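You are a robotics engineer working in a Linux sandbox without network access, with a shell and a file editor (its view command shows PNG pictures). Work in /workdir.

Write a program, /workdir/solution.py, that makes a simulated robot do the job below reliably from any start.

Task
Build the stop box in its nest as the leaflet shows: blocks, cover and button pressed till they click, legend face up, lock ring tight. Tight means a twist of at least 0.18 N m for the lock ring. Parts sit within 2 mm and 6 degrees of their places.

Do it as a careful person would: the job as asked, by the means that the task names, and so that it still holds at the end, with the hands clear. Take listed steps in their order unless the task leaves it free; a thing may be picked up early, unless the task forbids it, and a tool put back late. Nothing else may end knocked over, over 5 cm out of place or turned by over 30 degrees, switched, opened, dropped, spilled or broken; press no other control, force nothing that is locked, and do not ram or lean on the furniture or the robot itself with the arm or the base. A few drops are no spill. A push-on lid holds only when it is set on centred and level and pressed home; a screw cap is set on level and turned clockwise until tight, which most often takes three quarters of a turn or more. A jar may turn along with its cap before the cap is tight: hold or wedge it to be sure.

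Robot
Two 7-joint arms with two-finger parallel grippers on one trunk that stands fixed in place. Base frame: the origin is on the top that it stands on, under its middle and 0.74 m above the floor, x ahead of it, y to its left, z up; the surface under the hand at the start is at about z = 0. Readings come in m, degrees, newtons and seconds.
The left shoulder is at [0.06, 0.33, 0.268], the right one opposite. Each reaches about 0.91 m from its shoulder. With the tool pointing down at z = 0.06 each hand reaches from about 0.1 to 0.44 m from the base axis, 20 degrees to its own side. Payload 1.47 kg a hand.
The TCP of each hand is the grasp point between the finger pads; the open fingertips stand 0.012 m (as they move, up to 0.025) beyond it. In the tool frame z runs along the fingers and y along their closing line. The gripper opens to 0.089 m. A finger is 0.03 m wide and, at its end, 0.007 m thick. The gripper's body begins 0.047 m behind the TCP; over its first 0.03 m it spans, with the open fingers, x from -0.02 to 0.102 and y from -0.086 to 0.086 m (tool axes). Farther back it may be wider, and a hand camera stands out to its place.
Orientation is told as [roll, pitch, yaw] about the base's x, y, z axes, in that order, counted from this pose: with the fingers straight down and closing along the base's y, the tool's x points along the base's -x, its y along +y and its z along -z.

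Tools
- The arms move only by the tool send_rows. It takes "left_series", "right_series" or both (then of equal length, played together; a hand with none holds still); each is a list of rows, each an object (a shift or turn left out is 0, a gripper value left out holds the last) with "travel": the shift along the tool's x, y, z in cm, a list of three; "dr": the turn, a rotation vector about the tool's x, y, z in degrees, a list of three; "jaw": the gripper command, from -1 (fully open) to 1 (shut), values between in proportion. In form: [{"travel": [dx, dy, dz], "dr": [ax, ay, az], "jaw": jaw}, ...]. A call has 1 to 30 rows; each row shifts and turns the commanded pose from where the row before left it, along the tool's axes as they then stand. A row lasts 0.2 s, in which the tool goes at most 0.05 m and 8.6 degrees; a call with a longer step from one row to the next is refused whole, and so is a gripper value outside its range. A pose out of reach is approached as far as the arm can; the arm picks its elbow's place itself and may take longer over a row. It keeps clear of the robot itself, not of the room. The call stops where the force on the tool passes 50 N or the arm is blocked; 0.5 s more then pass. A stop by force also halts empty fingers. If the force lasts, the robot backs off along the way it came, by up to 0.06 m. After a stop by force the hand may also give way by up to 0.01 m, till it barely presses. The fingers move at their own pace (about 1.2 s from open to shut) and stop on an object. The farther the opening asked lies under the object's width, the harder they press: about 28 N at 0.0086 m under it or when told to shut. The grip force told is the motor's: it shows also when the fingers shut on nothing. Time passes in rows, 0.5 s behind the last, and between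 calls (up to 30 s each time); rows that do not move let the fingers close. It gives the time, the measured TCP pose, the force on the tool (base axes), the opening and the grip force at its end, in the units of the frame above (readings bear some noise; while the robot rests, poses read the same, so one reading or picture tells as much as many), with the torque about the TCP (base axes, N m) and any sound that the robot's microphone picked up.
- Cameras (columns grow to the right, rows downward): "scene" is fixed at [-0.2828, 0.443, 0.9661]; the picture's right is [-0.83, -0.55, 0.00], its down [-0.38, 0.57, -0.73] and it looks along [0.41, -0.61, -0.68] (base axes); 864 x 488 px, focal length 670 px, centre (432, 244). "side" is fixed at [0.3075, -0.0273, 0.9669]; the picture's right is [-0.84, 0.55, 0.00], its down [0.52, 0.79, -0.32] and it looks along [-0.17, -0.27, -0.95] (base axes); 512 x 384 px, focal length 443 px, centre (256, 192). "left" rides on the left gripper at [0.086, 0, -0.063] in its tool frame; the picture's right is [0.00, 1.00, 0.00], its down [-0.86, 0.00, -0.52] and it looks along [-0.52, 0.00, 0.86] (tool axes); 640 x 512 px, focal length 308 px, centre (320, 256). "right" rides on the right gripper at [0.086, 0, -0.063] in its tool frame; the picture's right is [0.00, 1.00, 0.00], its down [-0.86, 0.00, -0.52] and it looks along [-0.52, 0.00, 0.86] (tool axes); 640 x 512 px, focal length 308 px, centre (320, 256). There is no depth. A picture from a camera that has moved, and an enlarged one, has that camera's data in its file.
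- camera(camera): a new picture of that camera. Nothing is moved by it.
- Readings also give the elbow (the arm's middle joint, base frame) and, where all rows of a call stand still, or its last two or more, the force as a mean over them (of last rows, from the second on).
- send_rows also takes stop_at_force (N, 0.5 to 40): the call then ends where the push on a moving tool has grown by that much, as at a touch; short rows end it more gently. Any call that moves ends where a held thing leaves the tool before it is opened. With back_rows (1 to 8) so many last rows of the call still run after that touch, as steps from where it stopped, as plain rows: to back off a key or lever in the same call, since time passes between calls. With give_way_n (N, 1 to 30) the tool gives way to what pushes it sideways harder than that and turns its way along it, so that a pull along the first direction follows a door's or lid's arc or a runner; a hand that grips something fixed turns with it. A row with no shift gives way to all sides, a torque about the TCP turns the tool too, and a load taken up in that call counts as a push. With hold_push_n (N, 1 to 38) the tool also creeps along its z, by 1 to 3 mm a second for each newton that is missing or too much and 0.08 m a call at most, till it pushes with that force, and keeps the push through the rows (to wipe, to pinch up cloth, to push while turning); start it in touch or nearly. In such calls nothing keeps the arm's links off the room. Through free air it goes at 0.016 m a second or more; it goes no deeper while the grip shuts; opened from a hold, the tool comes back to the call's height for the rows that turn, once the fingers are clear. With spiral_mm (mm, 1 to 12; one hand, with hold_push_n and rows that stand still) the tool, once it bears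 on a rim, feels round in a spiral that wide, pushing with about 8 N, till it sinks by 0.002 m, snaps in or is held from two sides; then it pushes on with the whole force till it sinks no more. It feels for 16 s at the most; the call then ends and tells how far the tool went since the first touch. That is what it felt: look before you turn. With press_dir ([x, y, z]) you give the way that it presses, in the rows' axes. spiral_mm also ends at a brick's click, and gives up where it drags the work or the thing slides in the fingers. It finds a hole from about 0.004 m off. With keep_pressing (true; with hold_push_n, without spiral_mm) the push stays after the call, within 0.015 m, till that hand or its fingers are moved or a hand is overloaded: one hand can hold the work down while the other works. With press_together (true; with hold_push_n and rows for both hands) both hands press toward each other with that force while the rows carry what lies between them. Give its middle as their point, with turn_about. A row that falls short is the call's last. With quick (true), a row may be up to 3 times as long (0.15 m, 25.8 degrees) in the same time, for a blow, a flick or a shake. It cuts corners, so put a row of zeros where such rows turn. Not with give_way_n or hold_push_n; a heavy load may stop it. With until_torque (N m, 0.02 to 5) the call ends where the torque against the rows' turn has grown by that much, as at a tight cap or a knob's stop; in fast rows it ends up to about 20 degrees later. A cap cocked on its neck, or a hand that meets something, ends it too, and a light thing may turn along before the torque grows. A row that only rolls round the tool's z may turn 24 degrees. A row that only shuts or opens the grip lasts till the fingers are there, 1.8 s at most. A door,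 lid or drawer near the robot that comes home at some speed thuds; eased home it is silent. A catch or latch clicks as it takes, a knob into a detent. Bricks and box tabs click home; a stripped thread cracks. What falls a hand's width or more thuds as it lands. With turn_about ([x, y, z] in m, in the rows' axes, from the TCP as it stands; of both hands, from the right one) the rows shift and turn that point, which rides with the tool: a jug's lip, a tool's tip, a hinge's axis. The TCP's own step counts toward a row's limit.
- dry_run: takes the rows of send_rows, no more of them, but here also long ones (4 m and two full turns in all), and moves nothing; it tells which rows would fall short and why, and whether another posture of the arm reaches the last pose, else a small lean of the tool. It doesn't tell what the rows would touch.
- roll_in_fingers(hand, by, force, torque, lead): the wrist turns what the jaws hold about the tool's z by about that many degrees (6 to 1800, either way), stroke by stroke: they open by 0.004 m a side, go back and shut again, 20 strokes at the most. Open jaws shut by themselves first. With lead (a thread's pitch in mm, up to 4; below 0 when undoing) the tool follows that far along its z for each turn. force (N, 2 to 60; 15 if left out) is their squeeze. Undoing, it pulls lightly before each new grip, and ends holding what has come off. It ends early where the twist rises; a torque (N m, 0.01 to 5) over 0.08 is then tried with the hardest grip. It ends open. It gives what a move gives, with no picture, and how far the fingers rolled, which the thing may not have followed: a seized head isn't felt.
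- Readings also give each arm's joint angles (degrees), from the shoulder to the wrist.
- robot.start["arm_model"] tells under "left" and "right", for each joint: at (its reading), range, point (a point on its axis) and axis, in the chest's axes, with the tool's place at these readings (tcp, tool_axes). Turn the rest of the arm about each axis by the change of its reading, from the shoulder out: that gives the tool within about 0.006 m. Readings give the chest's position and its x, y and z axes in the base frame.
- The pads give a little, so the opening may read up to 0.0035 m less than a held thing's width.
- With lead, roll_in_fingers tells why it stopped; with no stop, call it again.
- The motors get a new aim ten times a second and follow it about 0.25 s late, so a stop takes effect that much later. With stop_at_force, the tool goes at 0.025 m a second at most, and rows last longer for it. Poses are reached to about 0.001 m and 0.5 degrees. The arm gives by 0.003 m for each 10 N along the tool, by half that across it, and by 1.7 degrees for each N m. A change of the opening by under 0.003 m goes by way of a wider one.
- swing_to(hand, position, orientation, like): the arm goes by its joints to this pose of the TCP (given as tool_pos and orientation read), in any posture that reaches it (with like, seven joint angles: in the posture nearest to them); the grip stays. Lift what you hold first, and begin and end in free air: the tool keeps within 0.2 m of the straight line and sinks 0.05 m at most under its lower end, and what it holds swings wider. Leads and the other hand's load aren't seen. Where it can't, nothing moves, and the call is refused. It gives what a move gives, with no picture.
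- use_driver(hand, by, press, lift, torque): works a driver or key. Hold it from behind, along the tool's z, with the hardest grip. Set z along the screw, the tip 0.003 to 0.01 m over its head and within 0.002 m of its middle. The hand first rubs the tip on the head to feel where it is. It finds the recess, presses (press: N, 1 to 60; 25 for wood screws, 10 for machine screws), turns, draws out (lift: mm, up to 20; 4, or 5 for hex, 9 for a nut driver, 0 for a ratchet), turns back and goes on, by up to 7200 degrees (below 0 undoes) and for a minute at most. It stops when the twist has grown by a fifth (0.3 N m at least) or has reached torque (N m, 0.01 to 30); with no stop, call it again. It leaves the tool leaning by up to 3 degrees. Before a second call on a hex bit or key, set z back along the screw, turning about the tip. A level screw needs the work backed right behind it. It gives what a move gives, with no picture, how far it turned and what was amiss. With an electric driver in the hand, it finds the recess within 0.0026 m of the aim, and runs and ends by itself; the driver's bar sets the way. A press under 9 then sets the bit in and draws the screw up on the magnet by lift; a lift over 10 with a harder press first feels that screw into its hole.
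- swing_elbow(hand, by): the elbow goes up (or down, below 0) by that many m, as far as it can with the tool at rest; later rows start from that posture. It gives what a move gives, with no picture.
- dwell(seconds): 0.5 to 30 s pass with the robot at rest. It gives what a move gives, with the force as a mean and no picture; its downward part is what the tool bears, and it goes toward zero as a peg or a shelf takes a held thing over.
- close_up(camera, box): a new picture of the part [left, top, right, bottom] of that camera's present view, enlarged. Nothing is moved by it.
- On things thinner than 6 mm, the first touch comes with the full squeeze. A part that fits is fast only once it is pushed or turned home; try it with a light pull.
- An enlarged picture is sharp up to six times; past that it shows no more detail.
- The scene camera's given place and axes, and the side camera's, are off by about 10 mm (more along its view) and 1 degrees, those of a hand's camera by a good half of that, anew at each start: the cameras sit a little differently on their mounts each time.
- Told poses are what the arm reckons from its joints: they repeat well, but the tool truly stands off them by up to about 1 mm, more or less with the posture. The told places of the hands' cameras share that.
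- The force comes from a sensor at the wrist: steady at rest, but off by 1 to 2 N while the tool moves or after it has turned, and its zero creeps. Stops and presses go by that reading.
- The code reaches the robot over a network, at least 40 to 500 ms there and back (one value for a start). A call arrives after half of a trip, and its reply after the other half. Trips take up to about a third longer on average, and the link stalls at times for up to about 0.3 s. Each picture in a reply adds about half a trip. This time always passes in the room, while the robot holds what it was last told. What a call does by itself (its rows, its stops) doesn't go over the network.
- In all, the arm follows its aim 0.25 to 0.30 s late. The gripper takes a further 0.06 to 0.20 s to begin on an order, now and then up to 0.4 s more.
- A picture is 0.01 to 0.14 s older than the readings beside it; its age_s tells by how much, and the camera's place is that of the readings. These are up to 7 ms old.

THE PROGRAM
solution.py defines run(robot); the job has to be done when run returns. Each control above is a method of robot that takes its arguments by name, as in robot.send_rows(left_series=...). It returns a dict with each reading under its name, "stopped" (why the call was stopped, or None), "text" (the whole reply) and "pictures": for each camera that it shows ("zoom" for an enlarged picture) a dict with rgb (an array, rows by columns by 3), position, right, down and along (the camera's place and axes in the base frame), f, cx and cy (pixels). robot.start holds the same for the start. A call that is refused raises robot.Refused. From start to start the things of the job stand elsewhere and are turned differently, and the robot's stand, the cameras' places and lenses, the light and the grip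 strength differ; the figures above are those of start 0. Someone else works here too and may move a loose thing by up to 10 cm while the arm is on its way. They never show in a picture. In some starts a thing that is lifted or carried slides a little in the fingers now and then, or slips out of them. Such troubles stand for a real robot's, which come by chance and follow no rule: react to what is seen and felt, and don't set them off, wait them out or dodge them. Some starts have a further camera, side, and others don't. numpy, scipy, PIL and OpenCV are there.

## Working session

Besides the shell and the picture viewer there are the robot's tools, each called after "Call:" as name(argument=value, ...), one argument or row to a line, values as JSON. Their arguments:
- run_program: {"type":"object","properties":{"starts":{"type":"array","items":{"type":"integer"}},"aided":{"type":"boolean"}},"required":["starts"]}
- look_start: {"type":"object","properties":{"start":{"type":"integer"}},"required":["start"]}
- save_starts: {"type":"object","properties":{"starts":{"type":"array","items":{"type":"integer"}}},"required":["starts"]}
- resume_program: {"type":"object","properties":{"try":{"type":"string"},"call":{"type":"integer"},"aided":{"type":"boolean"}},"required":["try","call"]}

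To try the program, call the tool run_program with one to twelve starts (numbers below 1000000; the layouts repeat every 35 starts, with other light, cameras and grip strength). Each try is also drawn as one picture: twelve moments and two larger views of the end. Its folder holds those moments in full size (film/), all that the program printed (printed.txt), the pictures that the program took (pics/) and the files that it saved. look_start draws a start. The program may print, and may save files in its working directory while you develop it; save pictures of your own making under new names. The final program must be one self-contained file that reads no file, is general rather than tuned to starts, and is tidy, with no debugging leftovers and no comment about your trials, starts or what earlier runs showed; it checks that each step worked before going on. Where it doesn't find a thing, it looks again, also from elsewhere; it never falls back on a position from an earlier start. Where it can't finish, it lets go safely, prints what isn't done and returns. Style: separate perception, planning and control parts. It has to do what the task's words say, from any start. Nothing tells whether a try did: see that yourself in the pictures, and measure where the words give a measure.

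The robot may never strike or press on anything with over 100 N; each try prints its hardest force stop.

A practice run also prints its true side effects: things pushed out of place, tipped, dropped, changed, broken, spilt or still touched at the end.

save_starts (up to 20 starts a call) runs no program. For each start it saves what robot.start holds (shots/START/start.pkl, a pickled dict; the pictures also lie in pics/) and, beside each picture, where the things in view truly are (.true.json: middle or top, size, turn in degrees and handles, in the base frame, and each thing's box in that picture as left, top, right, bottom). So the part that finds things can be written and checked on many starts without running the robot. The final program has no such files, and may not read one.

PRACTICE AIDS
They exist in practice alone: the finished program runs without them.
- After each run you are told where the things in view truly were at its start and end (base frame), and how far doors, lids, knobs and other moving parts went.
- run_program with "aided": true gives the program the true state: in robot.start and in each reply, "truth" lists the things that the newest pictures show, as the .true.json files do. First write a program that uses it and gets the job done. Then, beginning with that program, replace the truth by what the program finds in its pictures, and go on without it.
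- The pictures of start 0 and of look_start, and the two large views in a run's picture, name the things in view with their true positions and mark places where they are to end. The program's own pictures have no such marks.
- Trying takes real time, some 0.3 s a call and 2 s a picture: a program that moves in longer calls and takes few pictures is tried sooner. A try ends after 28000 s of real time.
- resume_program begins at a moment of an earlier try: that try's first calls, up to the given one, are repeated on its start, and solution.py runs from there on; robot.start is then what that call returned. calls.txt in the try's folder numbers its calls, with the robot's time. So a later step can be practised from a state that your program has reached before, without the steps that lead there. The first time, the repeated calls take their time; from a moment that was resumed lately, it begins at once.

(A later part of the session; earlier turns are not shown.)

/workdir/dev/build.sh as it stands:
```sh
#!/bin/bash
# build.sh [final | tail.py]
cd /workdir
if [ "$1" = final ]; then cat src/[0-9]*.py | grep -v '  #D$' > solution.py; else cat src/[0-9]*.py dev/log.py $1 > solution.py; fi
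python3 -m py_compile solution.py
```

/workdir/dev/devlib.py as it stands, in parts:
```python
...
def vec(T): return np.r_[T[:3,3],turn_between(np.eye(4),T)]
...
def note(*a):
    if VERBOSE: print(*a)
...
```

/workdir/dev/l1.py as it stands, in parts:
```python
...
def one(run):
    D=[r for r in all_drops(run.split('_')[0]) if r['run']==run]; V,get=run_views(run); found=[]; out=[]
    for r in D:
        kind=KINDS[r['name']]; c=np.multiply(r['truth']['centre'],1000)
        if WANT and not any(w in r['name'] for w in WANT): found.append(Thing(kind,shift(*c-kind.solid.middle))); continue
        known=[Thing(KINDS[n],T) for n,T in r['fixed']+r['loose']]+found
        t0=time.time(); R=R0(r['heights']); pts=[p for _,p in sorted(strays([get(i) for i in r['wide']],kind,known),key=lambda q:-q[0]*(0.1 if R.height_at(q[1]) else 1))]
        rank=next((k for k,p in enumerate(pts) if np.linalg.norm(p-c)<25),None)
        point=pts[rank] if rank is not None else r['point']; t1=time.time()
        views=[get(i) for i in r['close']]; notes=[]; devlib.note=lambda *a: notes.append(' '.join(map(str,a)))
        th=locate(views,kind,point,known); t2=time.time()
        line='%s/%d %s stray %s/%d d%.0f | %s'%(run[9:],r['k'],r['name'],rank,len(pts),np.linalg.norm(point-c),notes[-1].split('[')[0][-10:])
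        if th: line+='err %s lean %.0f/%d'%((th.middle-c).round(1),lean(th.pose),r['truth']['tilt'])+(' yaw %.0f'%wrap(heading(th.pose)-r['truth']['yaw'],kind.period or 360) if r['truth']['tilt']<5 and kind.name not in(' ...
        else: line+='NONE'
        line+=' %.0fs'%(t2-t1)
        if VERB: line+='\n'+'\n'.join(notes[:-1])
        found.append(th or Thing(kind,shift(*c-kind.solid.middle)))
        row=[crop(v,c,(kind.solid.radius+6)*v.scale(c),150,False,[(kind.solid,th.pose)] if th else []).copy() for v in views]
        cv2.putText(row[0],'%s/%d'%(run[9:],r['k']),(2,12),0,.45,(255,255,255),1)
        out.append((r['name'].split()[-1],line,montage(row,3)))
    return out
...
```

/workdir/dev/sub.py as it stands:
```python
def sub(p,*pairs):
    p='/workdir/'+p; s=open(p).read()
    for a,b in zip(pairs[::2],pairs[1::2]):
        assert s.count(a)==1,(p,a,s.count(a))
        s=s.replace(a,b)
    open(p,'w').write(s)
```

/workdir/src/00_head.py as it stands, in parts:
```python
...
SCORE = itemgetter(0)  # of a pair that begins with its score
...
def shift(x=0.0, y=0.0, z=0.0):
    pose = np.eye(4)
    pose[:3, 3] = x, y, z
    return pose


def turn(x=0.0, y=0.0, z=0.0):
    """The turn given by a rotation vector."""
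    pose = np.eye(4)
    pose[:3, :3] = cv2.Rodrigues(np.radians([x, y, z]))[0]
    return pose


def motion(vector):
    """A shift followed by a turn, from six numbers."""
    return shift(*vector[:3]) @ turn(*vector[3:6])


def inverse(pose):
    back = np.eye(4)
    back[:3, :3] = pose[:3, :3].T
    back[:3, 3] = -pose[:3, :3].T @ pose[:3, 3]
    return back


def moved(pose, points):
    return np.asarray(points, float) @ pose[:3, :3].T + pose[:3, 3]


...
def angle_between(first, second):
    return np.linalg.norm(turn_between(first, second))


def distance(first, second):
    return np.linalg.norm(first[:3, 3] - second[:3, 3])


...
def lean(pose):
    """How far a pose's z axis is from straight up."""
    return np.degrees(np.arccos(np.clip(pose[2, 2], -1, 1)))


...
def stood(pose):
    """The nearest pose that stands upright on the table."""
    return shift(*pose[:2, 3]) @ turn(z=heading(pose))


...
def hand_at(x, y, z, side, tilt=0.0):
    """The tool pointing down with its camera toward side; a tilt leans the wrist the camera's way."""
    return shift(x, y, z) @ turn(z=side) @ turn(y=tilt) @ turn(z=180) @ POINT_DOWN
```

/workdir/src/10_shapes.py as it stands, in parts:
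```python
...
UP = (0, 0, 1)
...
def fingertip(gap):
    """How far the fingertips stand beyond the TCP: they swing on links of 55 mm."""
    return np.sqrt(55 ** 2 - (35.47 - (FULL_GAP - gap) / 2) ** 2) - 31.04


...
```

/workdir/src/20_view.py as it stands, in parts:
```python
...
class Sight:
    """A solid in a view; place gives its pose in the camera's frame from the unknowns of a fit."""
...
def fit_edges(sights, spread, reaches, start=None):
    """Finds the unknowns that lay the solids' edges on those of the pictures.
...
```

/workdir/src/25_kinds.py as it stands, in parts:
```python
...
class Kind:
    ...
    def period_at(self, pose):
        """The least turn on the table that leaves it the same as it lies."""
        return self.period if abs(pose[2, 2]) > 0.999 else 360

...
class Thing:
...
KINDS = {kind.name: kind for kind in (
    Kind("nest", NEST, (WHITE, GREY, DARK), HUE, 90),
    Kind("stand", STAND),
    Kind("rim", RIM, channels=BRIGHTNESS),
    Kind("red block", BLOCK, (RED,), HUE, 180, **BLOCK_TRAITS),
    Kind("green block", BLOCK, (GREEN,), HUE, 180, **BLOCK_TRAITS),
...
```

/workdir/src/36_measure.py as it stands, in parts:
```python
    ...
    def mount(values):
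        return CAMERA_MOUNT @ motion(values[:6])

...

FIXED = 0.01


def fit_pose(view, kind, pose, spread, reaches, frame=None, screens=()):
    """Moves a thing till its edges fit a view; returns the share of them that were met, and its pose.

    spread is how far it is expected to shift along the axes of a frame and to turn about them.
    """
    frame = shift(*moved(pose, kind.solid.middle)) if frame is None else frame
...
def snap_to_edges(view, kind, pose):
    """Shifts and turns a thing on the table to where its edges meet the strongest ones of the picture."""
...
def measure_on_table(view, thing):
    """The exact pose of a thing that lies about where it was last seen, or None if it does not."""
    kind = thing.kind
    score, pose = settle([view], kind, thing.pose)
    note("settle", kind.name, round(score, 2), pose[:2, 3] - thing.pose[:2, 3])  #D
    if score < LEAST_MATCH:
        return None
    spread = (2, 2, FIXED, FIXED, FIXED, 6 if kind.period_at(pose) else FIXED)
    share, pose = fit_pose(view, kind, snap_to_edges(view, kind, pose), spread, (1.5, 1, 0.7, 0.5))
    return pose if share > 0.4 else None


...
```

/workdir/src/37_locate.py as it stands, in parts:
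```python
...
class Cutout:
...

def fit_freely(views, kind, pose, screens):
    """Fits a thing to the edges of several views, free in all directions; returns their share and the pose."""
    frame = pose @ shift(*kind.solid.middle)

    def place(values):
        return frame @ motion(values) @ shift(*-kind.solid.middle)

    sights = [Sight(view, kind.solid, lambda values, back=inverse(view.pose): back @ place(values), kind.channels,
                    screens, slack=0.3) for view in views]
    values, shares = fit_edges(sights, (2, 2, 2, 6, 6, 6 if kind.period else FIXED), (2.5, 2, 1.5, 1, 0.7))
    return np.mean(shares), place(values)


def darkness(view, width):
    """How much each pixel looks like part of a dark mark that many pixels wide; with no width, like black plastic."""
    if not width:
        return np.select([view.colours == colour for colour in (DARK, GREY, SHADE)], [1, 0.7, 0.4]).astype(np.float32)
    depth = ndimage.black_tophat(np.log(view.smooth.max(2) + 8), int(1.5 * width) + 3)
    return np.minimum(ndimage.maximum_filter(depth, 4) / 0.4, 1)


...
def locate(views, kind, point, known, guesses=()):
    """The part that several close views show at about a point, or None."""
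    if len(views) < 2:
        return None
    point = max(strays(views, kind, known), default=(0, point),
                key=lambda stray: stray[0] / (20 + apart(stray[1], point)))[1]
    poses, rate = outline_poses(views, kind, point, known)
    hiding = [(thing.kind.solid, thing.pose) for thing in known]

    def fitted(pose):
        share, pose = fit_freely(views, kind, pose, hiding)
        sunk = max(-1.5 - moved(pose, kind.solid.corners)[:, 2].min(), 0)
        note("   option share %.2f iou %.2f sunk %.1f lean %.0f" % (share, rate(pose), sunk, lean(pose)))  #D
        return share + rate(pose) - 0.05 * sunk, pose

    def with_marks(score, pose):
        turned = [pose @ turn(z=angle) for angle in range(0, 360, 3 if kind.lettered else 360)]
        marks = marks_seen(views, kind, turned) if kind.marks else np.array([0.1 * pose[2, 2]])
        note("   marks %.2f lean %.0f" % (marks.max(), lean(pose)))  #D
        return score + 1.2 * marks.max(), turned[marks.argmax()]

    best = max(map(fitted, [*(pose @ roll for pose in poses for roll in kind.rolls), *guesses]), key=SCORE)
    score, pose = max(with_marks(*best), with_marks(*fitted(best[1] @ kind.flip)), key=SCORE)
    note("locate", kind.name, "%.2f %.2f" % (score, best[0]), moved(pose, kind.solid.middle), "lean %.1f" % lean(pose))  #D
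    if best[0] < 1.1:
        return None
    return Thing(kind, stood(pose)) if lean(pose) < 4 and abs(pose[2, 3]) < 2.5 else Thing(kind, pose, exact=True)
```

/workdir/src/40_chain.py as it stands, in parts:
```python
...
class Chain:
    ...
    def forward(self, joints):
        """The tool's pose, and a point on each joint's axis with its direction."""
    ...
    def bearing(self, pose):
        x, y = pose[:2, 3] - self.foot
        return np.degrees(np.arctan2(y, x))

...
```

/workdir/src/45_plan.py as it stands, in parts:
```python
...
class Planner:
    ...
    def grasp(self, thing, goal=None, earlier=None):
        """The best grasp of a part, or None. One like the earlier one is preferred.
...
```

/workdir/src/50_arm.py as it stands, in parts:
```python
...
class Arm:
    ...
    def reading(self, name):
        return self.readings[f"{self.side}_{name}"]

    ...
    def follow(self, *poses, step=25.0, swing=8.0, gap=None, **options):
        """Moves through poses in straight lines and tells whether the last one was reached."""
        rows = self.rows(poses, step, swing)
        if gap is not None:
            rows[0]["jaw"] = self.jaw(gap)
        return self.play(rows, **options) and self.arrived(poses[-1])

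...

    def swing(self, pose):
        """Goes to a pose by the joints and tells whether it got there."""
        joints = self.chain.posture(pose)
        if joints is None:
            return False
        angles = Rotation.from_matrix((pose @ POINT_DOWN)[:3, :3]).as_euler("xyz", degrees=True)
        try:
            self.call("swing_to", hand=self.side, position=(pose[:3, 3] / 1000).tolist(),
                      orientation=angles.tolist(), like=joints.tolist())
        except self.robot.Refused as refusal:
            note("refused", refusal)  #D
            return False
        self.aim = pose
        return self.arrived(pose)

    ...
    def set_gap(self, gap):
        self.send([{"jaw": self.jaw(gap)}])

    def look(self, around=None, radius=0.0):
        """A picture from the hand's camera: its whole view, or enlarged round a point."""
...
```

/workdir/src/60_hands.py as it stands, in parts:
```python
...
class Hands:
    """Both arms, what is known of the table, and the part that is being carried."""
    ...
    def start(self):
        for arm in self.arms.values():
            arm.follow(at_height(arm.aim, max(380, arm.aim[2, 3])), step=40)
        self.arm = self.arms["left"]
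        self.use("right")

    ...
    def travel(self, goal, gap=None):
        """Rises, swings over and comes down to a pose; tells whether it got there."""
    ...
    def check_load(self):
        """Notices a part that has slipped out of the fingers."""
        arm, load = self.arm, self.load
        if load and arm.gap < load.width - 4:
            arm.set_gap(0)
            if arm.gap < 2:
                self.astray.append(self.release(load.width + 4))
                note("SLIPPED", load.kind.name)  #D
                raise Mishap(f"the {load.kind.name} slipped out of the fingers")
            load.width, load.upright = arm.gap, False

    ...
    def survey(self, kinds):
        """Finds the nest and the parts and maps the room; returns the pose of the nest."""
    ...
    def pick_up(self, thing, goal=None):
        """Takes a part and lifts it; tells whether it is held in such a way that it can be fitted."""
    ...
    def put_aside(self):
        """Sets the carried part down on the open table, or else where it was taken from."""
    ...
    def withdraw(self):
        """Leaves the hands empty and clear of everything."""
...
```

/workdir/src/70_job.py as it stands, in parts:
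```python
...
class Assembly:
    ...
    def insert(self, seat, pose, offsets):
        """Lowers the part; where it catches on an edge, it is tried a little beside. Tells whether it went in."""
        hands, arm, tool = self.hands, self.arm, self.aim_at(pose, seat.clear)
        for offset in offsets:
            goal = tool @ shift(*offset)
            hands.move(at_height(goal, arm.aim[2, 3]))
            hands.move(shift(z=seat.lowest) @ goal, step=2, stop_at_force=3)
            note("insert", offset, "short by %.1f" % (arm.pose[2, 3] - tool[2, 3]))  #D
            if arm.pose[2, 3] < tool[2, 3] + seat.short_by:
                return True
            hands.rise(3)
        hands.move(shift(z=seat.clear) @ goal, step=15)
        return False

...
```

```bash
cd /workdir/dev && cat > /tmp/e.py <<'EOF'
from sub import sub
sub('src/50_arm.py','''    def swing(self, pose):
        """Goes to a pose by the joints and tells whether it got there."""
''','''    def swing(self, pose, halvings=2):
        """Goes to a pose by the joints, in halves if the tool would sag too far; tells whether it got there."""
''','''            note("refused", refusal)  #D
            return False
''','''            note("refused", halvings, vec(pose), joints)  #D
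            middle = self.chain.forward((joints + self.reading("joint angles")) / 2)[0]
            middle[2, 3] = max(middle[2, 3], min(pose[2, 3], self.aim[2, 3]))
            return halvings > 0 and self.swing(middle, halvings - 1) and self.swing(pose, halvings - 1)
''','except self.robot.Refused as refusal:','except self.robot.Refused:')
sub('src/60_hands.py','''            arm.set_gap(0)
            if abs(arm.gap - grasp.width) < 3.2:''','''            arm.set_gap(grasp.width - 10)
            if abs(arm.gap - grasp.width) < 3.2:''')
sub('src/70_job.py','''note("insert", offset, "short by''','''note("insert", np.array(offset), "short by''')
s=open('/workdir/src/37_locate.py').read()
a=s.index('def fit_freely'); b=s.index('def darkness')
s=s[:a]+'''def fit_in_views(views, kind, pose, screens, free):
    """Fits a thing to the edges of several views, free in all directions or only on the table."""
    middle = moved(pose, kind.solid.middle)
    frame = pose @ shift(*kind.solid.middle) if free else shift(*middle)
    spread = (2, 2, 2, 6, 6, 6 if kind.period else FIXED) if free else table_spread(kind, pose)

    def place(values):
        return frame @ motion(values) @ inverse(frame) @ pose

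    sights = [Sight(view, kind.solid, lambda values, back=inverse(view.pose): back @ place(values), kind.channels,
                    screens, slack=0.3) for view in views]
    values, shares = fit_edges(sights, spread, (2.5, 2, 1.5, 1, 0.7))
    return np.mean(shares), place(values)


def laid_flat(kind, pose):
    """The nearest pose that lies on the table with one of its axes straight up."""
    axis = pose[:3, np.abs(pose[2, :3]).argmax()]
    righting = np.eye(4)
    righting[:3, :3] = Rotation.align_vectors([UP], [axis * np.sign(axis[2])])[0].as_matrix()
    middle = moved(pose, kind.solid.middle)
    pose = shift(*middle) @ righting @ shift(*-middle) @ pose
    return shift(z=-moved(pose, kind.solid.corners)[:, 2].min()) @ pose


'''+s[b:]
open('/workdir/src/37_locate.py','w').write(s)
sub('src/37_locate.py','''    def fitted(pose):
        share, pose = fit_freely(views, kind, pose, hiding)''','''    def fitted(pose, free=True):
        share, pose = fit_in_views(views, kind, pose, hiding, free)''',
'''    score, pose = max(with_marks(*best), with_marks(*fitted(best[1] @ kind.flip)), key=SCORE)
''','''    score, pose = max(with_marks(*best), with_marks(*fitted(best[1] @ kind.flip)), key=SCORE)
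    flat_score, flat = fitted(laid_flat(kind, pose), free=False)
    note("locate", kind.name, "%.2f %.2f flat %.2f" % (score, best[0], flat_score), moved(pose, kind.solid.middle), "lean %.1f" % lean(pose))  #D
    if max(best[0], flat_score) < 1.1:
        return None
    if flat_score > best[0] - 0.12 and angle_between(flat, pose) < 20 and distance(flat, pose) < 8:
        return Thing(kind, flat, exact=lean(flat) > 1)
    return Thing(kind, pose, exact=True)
''','''    note("locate", kind.name, "%.2f %.2f" % (score, best[0]), moved(pose, kind.solid.middle), "lean %.1f" % lean(pose))  #D
    if best[0] < 1.1:
        return None
    return Thing(kind, stood(pose)) if lean(pose) < 4 and abs(pose[2, 3]) < 2.5 else Thing(kind, pose, exact=True)
''','')
sub('src/36_measure.py','''    spread = (2, 2, FIXED, FIXED, FIXED, 6 if kind.period_at(pose) else FIXED)
    share, pose = fit_pose(view, kind, snap_to_edges(view, kind, pose), spread, (1.5, 1, 0.7, 0.5))
''','''    share, pose = fit_pose(view, kind, snap_to_edges(view, kind, pose), table_spread(kind, pose), (1.5, 1, 0.7, 0.5))
''','''FIXED = 0.01

''','''FIXED = 0.01


def table_spread(kind, pose):
    """How far a fit may move a thing that lies on the table."""
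    return 2, 2, FIXED, FIXED, FIXED, 6 if kind.period_at(pose) else FIXED

''')
sub('dev/l1.py',"notes[-1].split('[')[0][-10:]","notes[-1].split('[')[0][-20:]")
EOF
PYTHONPATH=. python3 /tmp/e.py && ./build.sh && OMP_NUM_THREADS=1 timeout 550 python3 l1.py 029 | sed 's/stray//; s/ block//' | cut -c1-110
```

```text
0/1 green  0/2 d12 | 1.95 1.90 flat 1.91 err [0.8 0.1 0.1] lean 90/90 1s
0/3 red  0/4 d2 | 1.94 1.90 flat 1.89 err [ 0.5 -0.3  0.1] lean 90/90 1s
0/7 red  0/2 d3 | 1.80 1.76 flat 1.60 err [ 1.2  0.  -1.1] lean 90/90 1s
2/0 green  0/2 d3 | 1.99 1.86 flat 0.67 err [-0.4  0.  -0. ] lean 91/90 1s
2/2 red  0/2 d3 | 1.88 1.84 flat 1.84 err [-0.3  0.1  0.1] lean 90/90 1s
2/5 red  1/5 d4 | 1.87 1.81 flat 1.82 err [-0.6 -0.3  0. ] lean 0/0 yaw -0 1s
21/1 green  0/2 d2 | 2.02 1.94 flat 0.66 err [ 0.3 -0.   0.6] lean 102/101 1s
21/3 red  0/2 d7 | 1.84 1.79 flat 1.73 err [ 1.2 -0.3  0. ] lean 0/0 yaw 0 1s
21/6 red  0/2 d3 | 1.85 1.86 flat 1.84 err [-0.3  0.9  0.1] lean 90/90 1s
24/0 green  0/2 d3 | 2.17 1.90 flat 0.62 err [-0.7 -0.3  0.4] lean 66/66 1s
24/2 red  0/2 d5 | 1.90 1.90 flat 1.12 err [-0.1 -0.6  1. ] lean 162/162 1s
24/6 red  0/2 d7 | 1.95 1.89 flat 1.69 err [-0.5 -0.3 -0.9] lean 90/90 1s
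29/1 green  0/2 d12 | 1.96 1.86 flat 1.75 err [ 0.5 -0.   0. ] lean 90/90 1s
29/3 red  0/2 d3 | 1.95 1.90 flat 1.84 err [-0.2 -0.5  0. ] lean 90/90 1s
29/7 red  0/3 d7 | 1.93 1.84 flat 1.77 err [ 0.1 -0.2 -0. ] lean 0/0 yaw -0 1s
4/1 green  0/2 d3 | 2.05 1.92 flat 1.92 err [0.2 0.4 0.1] lean 90/90 1s
4/3 red  0/2 d2 | 1.89 1.83 flat 1.83 err [-0.1  0.   0. ] lean 0/0 yaw -0 1s
4/7 red  0/4 d3 | 1.89 1.84 flat 1.84 err [0.4 0.  0. ] lean 0/0 yaw -0 1s
7/1 green  0/2 d6 | 2.02 1.93 flat 1.93 err [-1.  -0.7  0. ] lean 90/90 1s
7/3 red  0/2 d3 | 1.93 1.86 flat 1.85 err [-0.3 -0.4 -0. ] lean 0/0 yaw -1 1s
7/7 red  0/2 d6 | 2.09 1.91 flat 1.90 err [-0.3 -0.4  0. ] lean 90/90 1s
9/1 green  0/2 d1 | 1.87 1.78 flat 1.69 err [0.1 0.4 0. ] lean 90/90 1s
9/3 red  0/2 d4 | 1.85 1.80 flat 1.57 err [-1.2 -0.4 -1.6] lean 0/0 yaw 0 1s
9/6 red  0/2 d5 | 1.90 1.87 flat 1.84 err [-0.5  0.1  0.1] lean 90/90 1s
0/4 button  0/3 d8 | 2.50 1.78 flat 1.63 err [ 0.9 -0.  -0.7] lean 178/180 1s
21/4 button  0/2 d4 | 2.12 1.64 flat 1.58 err [ 0.  -1.4  0.2] lean 90/90 1s
24/3 button  0/2 d7 | 2.43 1.71 flat 1.61 err [-0.6 -0.4 -0. ] lean 180/180 1s
29/4 button  None/0 d5 | 2.43 1.71 flat 1.43 err [ 0.1  0.3 -2.1] lean 179/180 1s
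4/4 button  0/2 d10 | 1.80 1.80 flat 1.06 err [ 0.1 -0.5  1. ] lean 56/53 1s
7/4 button  0/2 d2 | 2.48 1.76 flat 1.57 err [-1.4  0.2 -1.3] lean 179/180 1s
9/4 button  None/0 d5 | 2.44 1.72 flat 1.54 err [-0.2 -0.1 -2. ] lean 178/180 2s
0/2 cover  0/2 d20 | 1.89 1.84 flat 1.21 err [-0.4 -0.9  2.5] lean 1/0 yaw 0 1s
2/1 cover  0/4 d16 | 1.77 1.75 flat 1.13 err [-0.8  0.3  2.5] lean 0/0 yaw -0 1s
21/2 cover  0/2 d5 | 1.74 1.55 flat 0.88 err [-0.3  2.9 -2.8] lean 137/137 1s
24/1 cover  0/4 d16 | 1.87 1.78 flat 1.15 err [-0.1  0.1  2.1] lean 0/0 yaw -0 1s
29/2 cover  0/2 d16 | 1.77 1.78 flat 1.28 err [-0.5  0.5  2.3] lean 0/0 yaw 0 1s
4/2 cover  0/4 d12 | 1.55 1.39 flat 0.74 err [ 1.7  1.9 -2.5] lean 135/137 1s
7/2 cover  0/4 d16 | 1.91 1.86 flat 1.29 err [-1.4  0.   1.9] lean 0/0 yaw -0 1s
9/2 cover  0/2 d16 | 1.95 1.87 flat 1.33 err [-0.9  0.7  1.6] lean 0/0 yaw 0 1s
0/0 gland  0/3 d7 | 1.71 1.71 flat 0.92 err [ 0.3 -1.   0.8] lean 60/60 4s
21/0 gland  0/2 d3 | 1.60 1.60 flat 0.99 err [0.3 0.1 0.5] lean 60/60 5s
29/0 gland  0/4 d6 | 1.70 1.70 flat 0.99 err [ 0.1 -0.3 -0.8] lean 59/59 4s
4/0 gland  0/6 d4 | 1.70 1.70 flat 0.83 err [ 0.6 -0.2  0.7] lean 0/0 yaw -1 5s
7/0 gland  0/7 d3 | 1.73 1.73 flat 0.86 err [-1.4 -0.2  0.1] lean 0/0 yaw 0 5s
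9/0 gland  0/4 d6 | 2.42 1.73 flat 1.55 err [-0.2  0.4 -1. ] lean 178/178 5s
0/6 legend  0/2 d5 | 2.28 1.86 flat 1.90 err [ 0.8  0.2 -0.5] lean 0/0 yaw 0 1s
2/4 legend  0/3 d2 | 1.91 1.79 flat 1.77 err [ 0.2 -0.1  0.3] lean 90/90 1s
21/5 legend  0/3 d4 | 2.41 1.93 flat 1.93 err [ 0.3  0.7 -0.5] lean 0/0 yaw 1 1s
24/5 legend  0/4 d3 | 2.12 1.67 flat 1.66 err [-0.3 -0.1 -0.5] lean 0/0 yaw 1 1s
29/6 legend  0/2 d4 | 2.31 1.93 flat 1.92 err [-0.1  0.1 -0.6] lean 0/0 yaw -0 1s
4/6 legend  0/4 d3 | 2.32 1.92 flat 1.91 err [ 0.  -0.2 -0.5] lean 0/0 yaw 1 1s
7/6 legend  0/2 d3 | 2.38 1.93 flat 1.92 err [-0.7 -0.8 -0.6] lean 0/0 yaw 0 2s
0/5 ring  2/11 d3 | 1.82 1.70 flat 1.70 err [ 0.7 -0.3  0. ] lean 0/0 1s
2/3 ring  1/6 d2 | 1.73 1.61 flat 1.53 err [-0.   0.1  0. ] lean 0/0 1s
24/4 ring  2/17 d2 | 1.73 1.72 flat 1.67 err [-0.4 -0.3 -0.9] lean 90/90 1s
29/5 ring  0/4 d7 | 1.80 1.68 flat 1.61 err [ 0.2 -0.3 -0. ] lean 0/0 1s
4/5 ring  3/7 d2 | 1.80 1.68 flat 1.67 err [0.1 0.6 0. ] lean 0/0 1s
7/5 ring  0/4 d6 | 1.80 1.68 flat 1.68 err [-1.3 -1.  -0. ] lean 0/0 1s
9/5 ring  0/4 d3 | 1.76 1.64 flat 1.47 err [ 0.6  0.7 -0.9] lean 1/180 BAD 1s
```

```bash
cd /workdir/dev && cat > /tmp/e.py <<'EOF'
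from sub import sub
sub('src/37_locate.py','flat_score > best[0] - 0.12 and angle_between(flat, pose) < 20 and distance(flat, pose) < 8','flat_score > best[0] - 0.3 and angle_between(flat, pose) < 20',
'''    return shift(z=-moved(pose, kind.solid.corners)[:, 2].min()) @ pose
''','''    return stood(pose) if lean(pose) < 1 else shift(z=-moved(pose, kind.solid.corners)[:, 2].min()) @ pose
''')
EOF
PYTHONPATH=. python3 /tmp/e.py
cat > t_flip.py <<'EOF'


def run(robot):
    try: _flip(robot)
    except Exception: note(traceback.format_exc()); raise

def _flip(robot):
    hands = Hands(robot); hands.start()
    names = ["red block", "green block", "red block", "gland", "cover", "legend", "ring", "button"]
    nest = hands.survey([KINDS[n] for n in names]); P = hands.planner; arm = hands.arm; kind = KINDS["legend"]
    rng = np.random.default_rng(int(arm.camera.mount[0, 3] * 1e5))
    hands.pick_up(next(t for t in P.loose if t.kind is kind)); hands.put_aside()
    spot = P.loose.pop(0).pose
    def truth():
        arm.look(); return next((t for t in arm.readings["truth"] if "legend" in t["name"]), None)
    pose = spot
    for trial in range(18):
        mode = ("plain", "touch", "plainhigh", "tilt20", "touch", "tilt30")[trial % 6]
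        side = arm.chain.bearing(pose) + rng.uniform(-90, 90)
        tilt = int(mode[4:]) if mode.startswith("tilt") else 0
        if not hands.travel(hand_at(*pose[:2, 3], 90, side), 74): note("no way"); continue
        t = truth()
        if t is None: note("LOST"); break
        rough = shift(*np.multiply(t["centre"][:2], 1000))
        if distance(rough, pose) > 10: hands.travel(hand_at(*rough[:2, 3], 90, side), 74)
        pose = measure_on_table(arm.look(rough[:3, 3], 50), Thing(kind, rough))
        if pose is None: note("not measured"); pose = rough
        tool = hand_at(*pose[:2, 3], 0, side, tilt) @ shift(z=-fingertip(58))
        if tilt:
            corner = moved(tool, (14.5, 0, fingertip(58)))
            tool = shift(*(pose[:3, 3] - corner) + 1.2 * turn(z=side)[:3, 0]) @ tool
        if mode.startswith("plain"):
            tool = shift(z=0.5 if mode == "plain" else 2.0) @ tool
            arm.follow(shift(z=40) @ tool); arm.follow(tool, step=5, stop_at_force=5)
        else:
            arm.follow(shift(z=40) @ tool, gap=64); arm.follow(shift(z=5) @ tool, step=10)
            arm.follow(shift(z=-5) @ tool, step=1, stop_at_force=2)
        z0 = arm.pose[2, 3] - tool[2, 3]
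        arm.set_gap(48)
        gap, force, z1, tq = arm.gap, arm.reading("contact_force"), arm.pose[2, 3] - tool[2, 3], arm.reading("torque")
        here = arm.pose
        arm.follow(shift(z=40) @ arm.aim, step=15)
        note("RESULT", mode, "z %.1f %.1f gap %.1f -> %.1f" % (z0, z1, gap, arm.gap), force, np.round(np.array(tq) @ here[:3, :3], 2), "err", (pose - rough)[:2, 3])
        if arm.gap > 55:
            if tilt:
                t = truth(); note("   in hand", t and (t["centre"], t["tilt"]))
            back = shift(*(spot - pose)[:2, 3].clip(-8, 8)) @ here
            arm.follow(shift(z=6) @ back, step=10); arm.follow(shift(z=1.5) @ back, step=2, stop_at_force=2)
            pose = shift(*(spot - pose)[:2, 3].clip(-8, 8)) @ pose
        arm.set_gap(74); arm.follow(shift(z=50) @ arm.aim, step=15)
    hands.withdraw()
EOF
./build.sh dev/t_flip.py
```

```text
(no output)
```

Call:
run_program(
  starts=[0,2,4,7],
  aided=true,
)

```text
start 0: the program ran to its end; ended at 396 s after 317 calls; force stops 0; side effects: none; picture: runs/031_start0/film.png
truly, at the start (base frame, m): cable gland middle [0.176, -0.045, 0.01], turned -157.0 degrees; legend plate middle [0.308, -0.06, 0.018], turned -90.0 degrees; stop box cover middle [0.198, -0.572, 0.031], turned 65.0 degrees; lock ring middle [0.346, -0.152, 0.005], turned 32.0 degrees; mushroom button middle [0.166, -0.233, 0.014], turned 140.0 degrees; red contact block middle [0.219, -0.1, 0.022], turned 74.0 degrees; green contact block middle [0.384, -0.247, 0.022], turned 71.0 degrees; red contact block middle [0.422, -0.38, 0.022], turned -62.0 degrees; leaflet middle [0.571, -0.2, 0.133], turned -89.0 degrees; stop box base middle [0.283, -0.365, 0.021], turned -90.0 degrees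; worn brake disc middle [0.233, 0.09, 0.008], turned -80.0 degrees; leaflet middle [0.572, 0.295, 0.133], turned -90.0 degrees
truly, at the end (base frame, m): cable gland middle [0.176, -0.045, 0.01], turned -157.0 degrees; legend plate middle [0.367, 0.048, 0.002], turned -73.0 degrees; stop box cover middle [0.198, -0.572, 0.031], turned 65.0 degrees; lock ring middle [0.346, -0.152, 0.005], turned 32.0 degrees; mushroom button middle [0.166, -0.233, 0.014], turned 140.0 degrees; red contact block middle [0.219, -0.1, 0.022], turned 74.0 degrees; green contact block middle [0.384, -0.247, 0.022], turned 71.0 degrees; red contact block middle [0.422, -0.38, 0.022], turned -62.0 degrees; worn brake disc middle [0.233, 0.09, 0.008], turned -80.0 degrees; leaflet middle [0.572, 0.295, 0.133], turned -90.0 degrees; leaflet middle [0.591, -0.201, 0.133], turned -94.0 degrees

start 2: the program ran to its end; ended at 432 s after 317 calls; force stops 0; side effects: none; picture: runs/031_start2/film.png
truly, at the start (base frame, m): cable gland middle [0.334, -0.232, 0.01], turned 176.0 degrees; legend plate middle [0.358, -0.06, 0.018], turned -90.0 degrees; stop box cover middle [0.197, -0.491, 0.031], turned 127.0 degrees; lock ring middle [0.301, -0.574, 0.005], turned -81.0 degrees; mushroom button middle [0.489, -0.424, 0.014], turned -3.0 degrees; red contact block middle [0.473, -0.076, 0.022], turned 5.0 degrees; green contact block middle [0.322, -0.166, 0.022], turned 168.0 degrees; red contact block middle [0.461, -0.244, 0.022], turned -67.0 degrees; stop box base middle [0.333, -0.365, 0.021], turned -90.0 degrees; worn brake disc middle [0.283, 0.09, 0.008], turned -80.0 degrees; joint cover middle [0.323, 0.225, 0.083], turned -90.0 degrees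; safety goggles middle [0.518, -0.88, 0.257], turned -80.0 degrees; leaflet middle [0.629, -0.338, 0.133], turned -88.0 degrees
truly, at the end (base frame, m): cable gland middle [0.334, -0.232, 0.01], turned 176.0 degrees; legend plate middle [0.241, -0.063, 0.002], turned -73.0 degrees; stop box cover middle [0.197, -0.491, 0.031], turned 127.0 degrees; lock ring middle [0.301, -0.574, 0.005], turned -81.0 degrees; mushroom button middle [0.489, -0.424, 0.014], turned -3.0 degrees; red contact block middle [0.473, -0.076, 0.022], turned 5.0 degrees; green contact block middle [0.322, -0.166, 0.022], turned 168.0 degrees; red contact block middle [0.461, -0.244, 0.022], turned -67.0 degrees; worn brake disc middle [0.283, 0.09, 0.008], turned -80.0 degrees; joint cover middle [0.323, 0.225, 0.083], turned -90.0 degrees; stop box base middle [0.333, -0.365, 0.021], turned -90.0 degrees

start 4: the program ran to its end; ended at 386 s after 319 calls; force stops 0; side effects: none; picture: runs/031_start4/film.png
truly, at the start (base frame, m): cable gland middle [0.466, -0.318, 0.01], turned -82.0 degrees; legend plate middle [0.358, -0.06, 0.018], turned -90.0 degrees; stop box cover middle [0.37, -0.502, 0.031], turned 132.0 degrees; lock ring middle [0.33, -0.254, 0.005], turned 11.0 degrees; mushroom button middle [0.267, -0.263, 0.014], turned -57.0 degrees; red contact block middle [0.212, -0.321, 0.022], turned -15.0 degrees; green contact block middle [0.418, -0.182, 0.022], turned -152.0 degrees; red contact block middle [0.224, -0.199, 0.022], turned 113.0 degrees; leaflet middle [0.619, -0.276, 0.133], turned -94.0 degrees; worn brake disc middle [0.283, 0.09, 0.008], turned -80.0 degrees; stop box base middle [0.333, -0.365, 0.021], turned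 -90.0 degrees; leaflet middle [0.622, 0.295, 0.133], turned -90.0 degrees
truly, at the end (base frame, m): cable gland middle [0.466, -0.318, 0.01], turned -82.0 degrees; legend plate middle [0.24, -0.064, 0.002], turned -75.0 degrees; stop box cover middle [0.37, -0.502, 0.031], turned 132.0 degrees; lock ring middle [0.33, -0.254, 0.005], turned 11.0 degrees; mushroom button middle [0.267, -0.263, 0.014], turned -57.0 degrees; red contact block middle [0.212, -0.321, 0.022], turned -15.0 degrees; green contact block middle [0.418, -0.182, 0.022], turned -152.0 degrees; red contact block middle [0.224, -0.199, 0.022], turned 113.0 degrees; worn brake disc middle [0.283, 0.09, 0.008], turned -80.0 degrees; joint cover middle [0.323, 0.225, 0.083], turned -90.0 degrees; stop box base middle [0.333, -0.365, 0.021], turned -90.0 degrees

start 7: the program ran to its end; ended at 370 s after 319 calls; force stops 0; side effects: none; picture: runs/031_start7/film.png
truly, at the start (base frame, m): cable gland middle [0.342, -0.201, 0.01], turned -56.0 degrees; legend plate middle [0.358, -0.06, 0.018], turned -90.0 degrees; stop box cover middle [0.382, -0.562, 0.031], turned 6.0 degrees; lock ring middle [0.414, -0.201, 0.005], turned 173.0 degrees; mushroom button middle [0.231, -0.373, 0.014], turned -145.0 degrees; red contact block middle [0.136, -0.143, 0.022], turned 18.0 degrees; green contact block middle [0.435, -0.306, 0.022], turned -14.0 degrees; red contact block middle [0.325, -0.274, 0.022], turned -52.0 degrees; stop box base middle [0.333, -0.365, 0.021], turned -90.0 degrees; joint cover middle [0.323, 0.225, 0.083], turned -90.0 degrees; leaflet middle [0.628, -0.337, 0.133], turned -89.0 degrees; worn brake disc middle [0.283, 0.09, 0.008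], turned -80.0 degrees; safety goggles middle [0.518, -0.88, 0.257], turned -80.0 degrees; leaflet middle [0.622, 0.295, 0.133], turned -90.0 degrees
truly, at the end (base frame, m): cable gland middle [0.342, -0.201, 0.01], turned -56.0 degrees; legend plate middle [0.241, -0.063, 0.002], turned -75.0 degrees; stop box cover middle [0.382, -0.562, 0.031], turned 6.0 degrees; lock ring middle [0.414, -0.201, 0.005], turned 173.0 degrees; mushroom button middle [0.231, -0.373, 0.014], turned -145.0 degrees; red contact block middle [0.136, -0.143, 0.022], turned 18.0 degrees; green contact block middle [0.435, -0.306, 0.022], turned -14.0 degrees; red contact block middle [0.325, -0.274, 0.022], turned -52.0 degrees; worn brake disc middle [0.283, 0.09, 0.008], turned -80.0 degrees; joint cover middle [0.323, 0.225, 0.083], turned -90.0 degrees; stop box base middle [0.333, -0.365, 0.021], turned -90.0 degrees
```

```bash
cd /workdir && grep -h -E "RESULT|in hand|not measured|LOST" runs/031_start*/log.txt | paste -sd' ' | sed 's/RESULT /\n/g' | sort | sed 's/  */ /g' | cut -c1-150
```

```text
plain z -0.0 1.0 gap 58.0 -> 58.0 [1.0, -0.6, 2.4] [ 0.02 -0.03 -0. ] err [-0.14 -1.2 ] 
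plain z -0.0 1.1 gap 57.6 -> 57.6 [-0.8, -0.9, 3.3] [ 0.09 -0.01 -0.02] err [-0.91 -0.34] 
plain z -0.0 1.2 gap 58.0 -> 58.0 [0.3, -1.3, 2.5] [-0.04 0.03 0. ] err [-0.02 -0.73] 
plain z -0.0 1.3 gap 58.0 -> 58.0 [-0.1, 0.2, 3.0] [ 0.04 -0.04 -0.01] err [ 0.1 -0.05] 
plain z -0.1 3.5 gap 46.8 -> 47.5 [1.1, 1.4, 2.4] [-0.05 -0.06 0. ] err [0.95 0.3 ] 
plain z -0.3 1.2 gap 57.5 -> 57.5 [0.6, -1.7, 2.9] [ 0. -0.03 -0.02] err [-0.94 0.21] 
plain z -0.3 1.3 gap 57.5 -> 57.5 [-0.3, -0.7, 3.3] [-0.02 -0.09 0.01] err [0.23 0.42] 
plain z -0.3 1.8 gap 58.0 -> 58.0 [-0.7, -0.7, 3.8] [ 0.01 -0.07 0.01] err [1.13 0.02] 
plain z -0.4 0.8 gap 58.0 -> 58.0 [0.1, -1.0, 3.7] [-0.04 0.01 0.03] err [-0.77 -0.86] 
plain z -0.5 0.9 gap 58.0 -> 58.0 [0.5, -1.3, 3.1] [-0.08 -0.05 0. ] err [-0.88 -0.6 ] 
plain z -0.8 1.8 gap 58.0 -> 58.0 [0.5, -0.3, 3.2] [0.08 0.03 0.01] err [0.93 0.63] 
plain z -0.9 1.1 gap 58.0 -> 58.0 [0.8, -1.0, 2.9] [-0.07 -0.03 0. ] err [-0.28 -0.61] 
plainhigh z -0.0 0.3 gap 57.5 -> 57.5 [-0.2, -0.4, 0.7] [-0.01 -0. 0. ] err [0.35 0.09] 
plainhigh z -0.0 0.4 gap 57.6 -> 57.6 [-0.4, 0.0, 1.1] [0. 0.03 0.01] err [ 0.66 -0.12] 
plainhigh z -0.1 0.2 gap 58.0 -> 58.0 [-0.2, -0.3, 0.7] [ 0.01 0.03 -0. ] err [-0.36 -0.79] 
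plainhigh z -0.1 0.7 gap 58.0 -> 58.0 [0.5, -0.1, 1.8] [-0.04 0.01 0. ] err [0.2 0.09] 
plainhigh z -0.2 -0.0 gap 57.5 -> 57.5 [-0.2, -0.1, 0.5] [-0.01 -0.02 -0. ] err [ 0.31 -0.19] 
plainhigh z -0.2 -0.2 gap 58.0 -> 58.0 [0.2, 0.3, 0.4] [-0.04 0.01 0. ] err [-0.36 -0.4 ] 
plainhigh z -0.3 -0.1 gap 58.0 -> 58.0 [0.0, 0.0, 0.3] [-0.03 -0.02 0.01] err [-0.11 0.21] 
plainhigh z -0.3 0.5 gap 57.6 -> 57.6 [1.0, 0.2, 1.4] [-0.03 -0.03 0.01] err [ 1.27 -0.09] 
plainhigh z -0.5 -0.4 gap 58.0 -> 58.0 [0.1, 0.0, 0.3] [ 0.01 -0. -0. ] err [-0.67 -0.91] 
plainhigh z 0.1 0.6 gap 58.0 -> 58.0 [0.0, 0.0, 0.8] [-0.02 -0.01 -0. ] err [-0.49 -0.83] 
plainhigh z 0.1 3.6 gap 48.8 -> 47.6 [2.3, -0.7, 7.5] [ 0.17 -0.07 -0.02] err [-0.61 -0.7 ] 
plainhigh z 0.2 0.6 gap 58.0 -> 58.0 [0.0, 0.1, 0.9] [-0.02 0. 0. ] err [-0.03 -0.51] 
tilt20 z 0.0 1.6 gap 57.6 -> 57.6 [0.2, 0.1, 5.3] [ 0.08 0.03 -0.03] err [ 0.72 -0.59] in hand ([0.235, -0.062, 0.04], 0) 
tilt20 z 0.1 1.7 gap 57.5 -> 57.5 [0.3, -0.8, 3.8] [-0.02 0.02 0.03] err [-0.28 -0.63] in hand ([0.239, -0.063, 0.04], 0) 
tilt20 z 0.2 1.4 gap 58.0 -> 58.0 [-0.1, -0.5, 3.3] [-0.04 0.04 0.01] err [-0.5 -0.92] in hand ([0.239, -0.064, 0.04], 0) 
tilt20 z 0.2 1.6 gap 58.0 -> 58.0 [-0.7, -0.7, 4.7] [-0.01 -0.02 -0.01] err [-0.85 -0.73] in hand ([0.241, -0.063, 0.04], 0) 
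tilt20 z 0.2 1.7 gap 57.6 -> 57.6 [-0.2, 0.2, 4.0] [-0.02 -0.01 0.02] err [-0.79 -0.98] in hand ([0.24, -0.064, 0.04], 0) 
tilt20 z 0.2 1.7 gap 58.0 -> 58.0 [-0.1, -0.8, 3.9] [0.04 0.03 0.02] err [-0.91 -0.85] in hand ([0.24, -0.063, 0.04], 0) 
tilt20 z 0.2 1.8 gap 58.0 -> 58.0 [-0.4, -0.8, 4.7] [-0.11 0.09 0.05] err [0.17 0.3 ] in hand ([0.239, -0.064, 0.04], 0) 
tilt20 z 0.7 1.7 gap 57.5 -> 57.5 [0.2, 0.6, 2.9] [ 0.06 0.03 -0.02] err [0.33 0.43] in hand ([0.239, -0.064, 0.04], 0) 
tilt20 z 0.8 1.7 gap 58.0 -> 58.0 [-1.8, 0.2, 4.6] [-0.01 -0.03 0.01] err [-0.76 -0.51] in hand ([0.24, -0.065, 0.04], 0) 
tilt20 z 0.9 2.2 gap 57.6 -> 57.6 [0.5, 0.8, 2.7] [-0. 0.03 0.01] err [0.58 0.14] in hand ([0.381, 0.048, 0.04], 0) 
tilt20 z 1.1 2.1 gap 57.6 -> 57.6 [0.9, -0.8, 2.2] [-0.05 0.02 0.02] err [0.59 0.54] in hand ([0.366, 0.049, 0.041], 0) 
tilt20 z 4.1 6.6 gap 48.1 -> 47.5 [-0.3, -0.2, 1.1] [ 0.04 -0.01 0.02] err [0.77 0.61] 
tilt30 z 0.3 1.7 gap 57.5 -> 57.5 [-0.1, 0.2, 3.0] [-0.03 0.04 0.01] err [-0.93 -0.85] in hand ([0.24, -0.064, 0.04], 0) 
tilt30 z 0.3 1.7 gap 58.0 -> 58.0 [0.3, 0.0, 3.4] [-0.03 -0.04 0.01] err [-0.4 -0.57] in hand ([0.241, -0.065, 0.04], 0) 
tilt30 z 0.3 1.8 gap 57.6 -> 57.6 [-0.7, -0.3, 4.0] [ 0. 0.04 -0. ] err [-0.29 -0.76] in hand ([0.24, -0.065, 0.04], 0) 
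tilt30 z 0.4 1.6 gap 58.0 -> 58.0 [0.3, -0.1, 3.0] [-0.06 0.01 0.01] err [-0.24 -0.45] in hand ([0.24, -0.064, 0.04], 0) 
tilt30 z 0.4 1.7 gap 57.6 -> 57.6 [-0.3, -0.7, 3.4] [ 0.04 -0.01 -0.01] err [-0.25 -0.54] in hand ([0.239, -0.064, 0.041], 0) 
tilt30 z 0.4 1.8 gap 57.5 -> 57.5 [1.2, -0.2, 3.3] [ 0.02 -0.07 -0.01] err [-0.42 0.08] in hand ([0.24, -0.063, 0.041], 0) 
tilt30 z 0.5 1.7 gap 58.0 -> 58.0 [0.4, -0.2, 3.2] [-0.03 0.02 0.03] err [-1.03 -0.45] in hand ([0.241, -0.063, 0.04], 0) 
tilt30 z 0.6 1.5 gap 58.0 -> 58.0 [-1.2, -0.4, 4.0] [ 0.03 0.06 -0.04] err [ 0.47 -0.37] in hand ([0.241, -0.065, 0.04], 0) 
tilt30 z 0.6 1.8 gap 57.5 -> 57.5 [0.4, -0.7, 3.6] [-0.03 0.02 0.03] err [-0.69 -0.63] in hand ([0.24, -0.063, 0.04], 0)
tilt30 z 1.0 2.0 gap 58.0 -> 58.0 [0.7, -0.8, 2.2] [-0.08 0.06 0.02] err [ 0.31 -0.48] in hand ([0.368, 0.047, 0.04], 0) 
tilt30 z 1.1 2.4 gap 57.6 -> 57.6 [0.4, 0.0, 2.4] [-0.02 -0.01 0.03] err [0.63 0.11] in hand ([0.368, 0.047, 0.04], 0) 
tilt30 z 4.5 6.2 gap 48.1 -> 47.5 [-2.9, 0.1, 4.3] [0.07 0.19 0.04] err [1.2 0.54] 
touch z -0.0 1.4 gap 58.0 -> 58.0 [-0.6, -0.6, 3.9] [-0.01 -0.04 0. ] err [-0.15 -1. ] 
touch z -0.0 1.6 gap 58.0 -> 58.0 [-0.4, -0.7, 3.2] [-0.01 -0. 0.01] err [-0.45 -0.97] 
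touch z -0.0 1.7 gap 57.6 -> 57.6 [-1.2, -0.4, 4.6] [ 0.07 -0.07 0.01] err [-0.81 -0.19] 
touch z 0.1 1.4 gap 58.0 -> 58.0 [-0.6, -0.8, 4.2] [ 0.02 -0.03 0.02] err [-0.86 -1.24] 
touch z 0.1 1.4 gap 58.0 -> 58.0 [0.1, -0.8, 3.9] [-0.05 -0.05 0.01] err [-0.51 -1.07] 
touch z 0.1 1.6 gap 57.5 -> 57.5 [-0.2, -0.9, 3.9] [-0.09 -0.04 -0. ] err [-1.01 -0.78] 
touch z 0.2 1.5 gap 58.0 -> 58.0 [-0.2, -1.3, 3.6] [-0.09 -0.04 0.02] err [-0.88 -0.41] 
touch z 0.2 1.5 gap 58.0 -> 58.0 [-0.5, -1.1, 4.2] [-0.1 0.02 0.01] err [-0.78 -0.35] 
touch z 0.2 1.5 gap 58.0 -> 58.0 [-1.9, -0.3, 3.9] [ 0.09 -0.04 0.01] err [-0.92 -1.32] 
touch z 0.2 1.6 gap 58.0 -> 58.0 [-0.1, -0.5, 3.2] [-0.02 -0.05 -0. ] err [-0.82 -1.31] 
touch z 0.2 1.6 gap 58.0 -> 58.0 [0.6, -1.0, 3.7] [-0.03 -0.04 0.02] err [-1.33 -1.11] 
touch z 0.2 1.9 gap 58.0 -> 58.0 [0.1, -1.3, 3.9] [ 0.02 0.03 -0. ] err [-0.26 0.57] 
touch z 0.3 1.7 gap 57.5 -> 57.5 [-0.3, -0.7, 3.3] [-0.05 0.02 0.01] err [-0.71 0.07] 
touch z 0.3 1.8 gap 58.0 -> 58.0 [-0.6, -0.5, 4.4] [-0.09 0. 0.01] err [0.36 0.22] 
touch z 0.4 1.5 gap 58.0 -> 58.0 [-0.1, -0.4, 3.9] [-0.06 -0.06 0. ] err [-0.53 0.67] 
touch z 0.4 1.5 gap 58.0 -> 58.0 [-0.1, -0.7, 3.0] [ 0.05 -0.02 -0.01] err [ 0.14 -1.26] 
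touch z 0.4 1.7 gap 58.0 -> 58.0 [-0.4, -0.2, 4.0] [ 0.02 -0.08 0.01] err [-0.17 0.03] 
touch z 0.4 1.8 gap 58.0 -> 58.0 [0.0, -0.7, 3.5] [ 0.02 -0.03 -0.01] err [-0.15 -0.72] 
touch z 0.8 2.2 gap 58.0 -> 58.0 [-0.5, -0.2, 2.9] [ 0.06 -0.05 0.01] err [ 0.68 -0.8 ] 
touch z 0.8 2.2 gap 58.0 -> 58.0 [0.5, -0.8, 2.5] [-0.06 0.06 0. ] err [ 1.04 -0.28] 
touch z 0.9 2.2 gap 57.6 -> 57.6 [-0.6, -0.9, 3.3] [-0. -0.01 0. ] err [1.16 0.44] 
touch z 0.9 2.6 gap 58.0 -> 58.0 [-0.3, 0.2, 2.5] [-0.03 -0.01 -0.01] err [0.6 0.44] 
touch z 1.0 2.2 gap 58.0 -> 58.0 [0.4, -0.2, 2.4] [-0.02 0.03 0.02] err [1.47 0.13] 
touch z 1.0 2.4 gap 58.0 -> 58.0 [-0.3, 0.1, 3.0] [ 0.05 0.04 -0.01] err [ 0.59 -0.7 ] 
```

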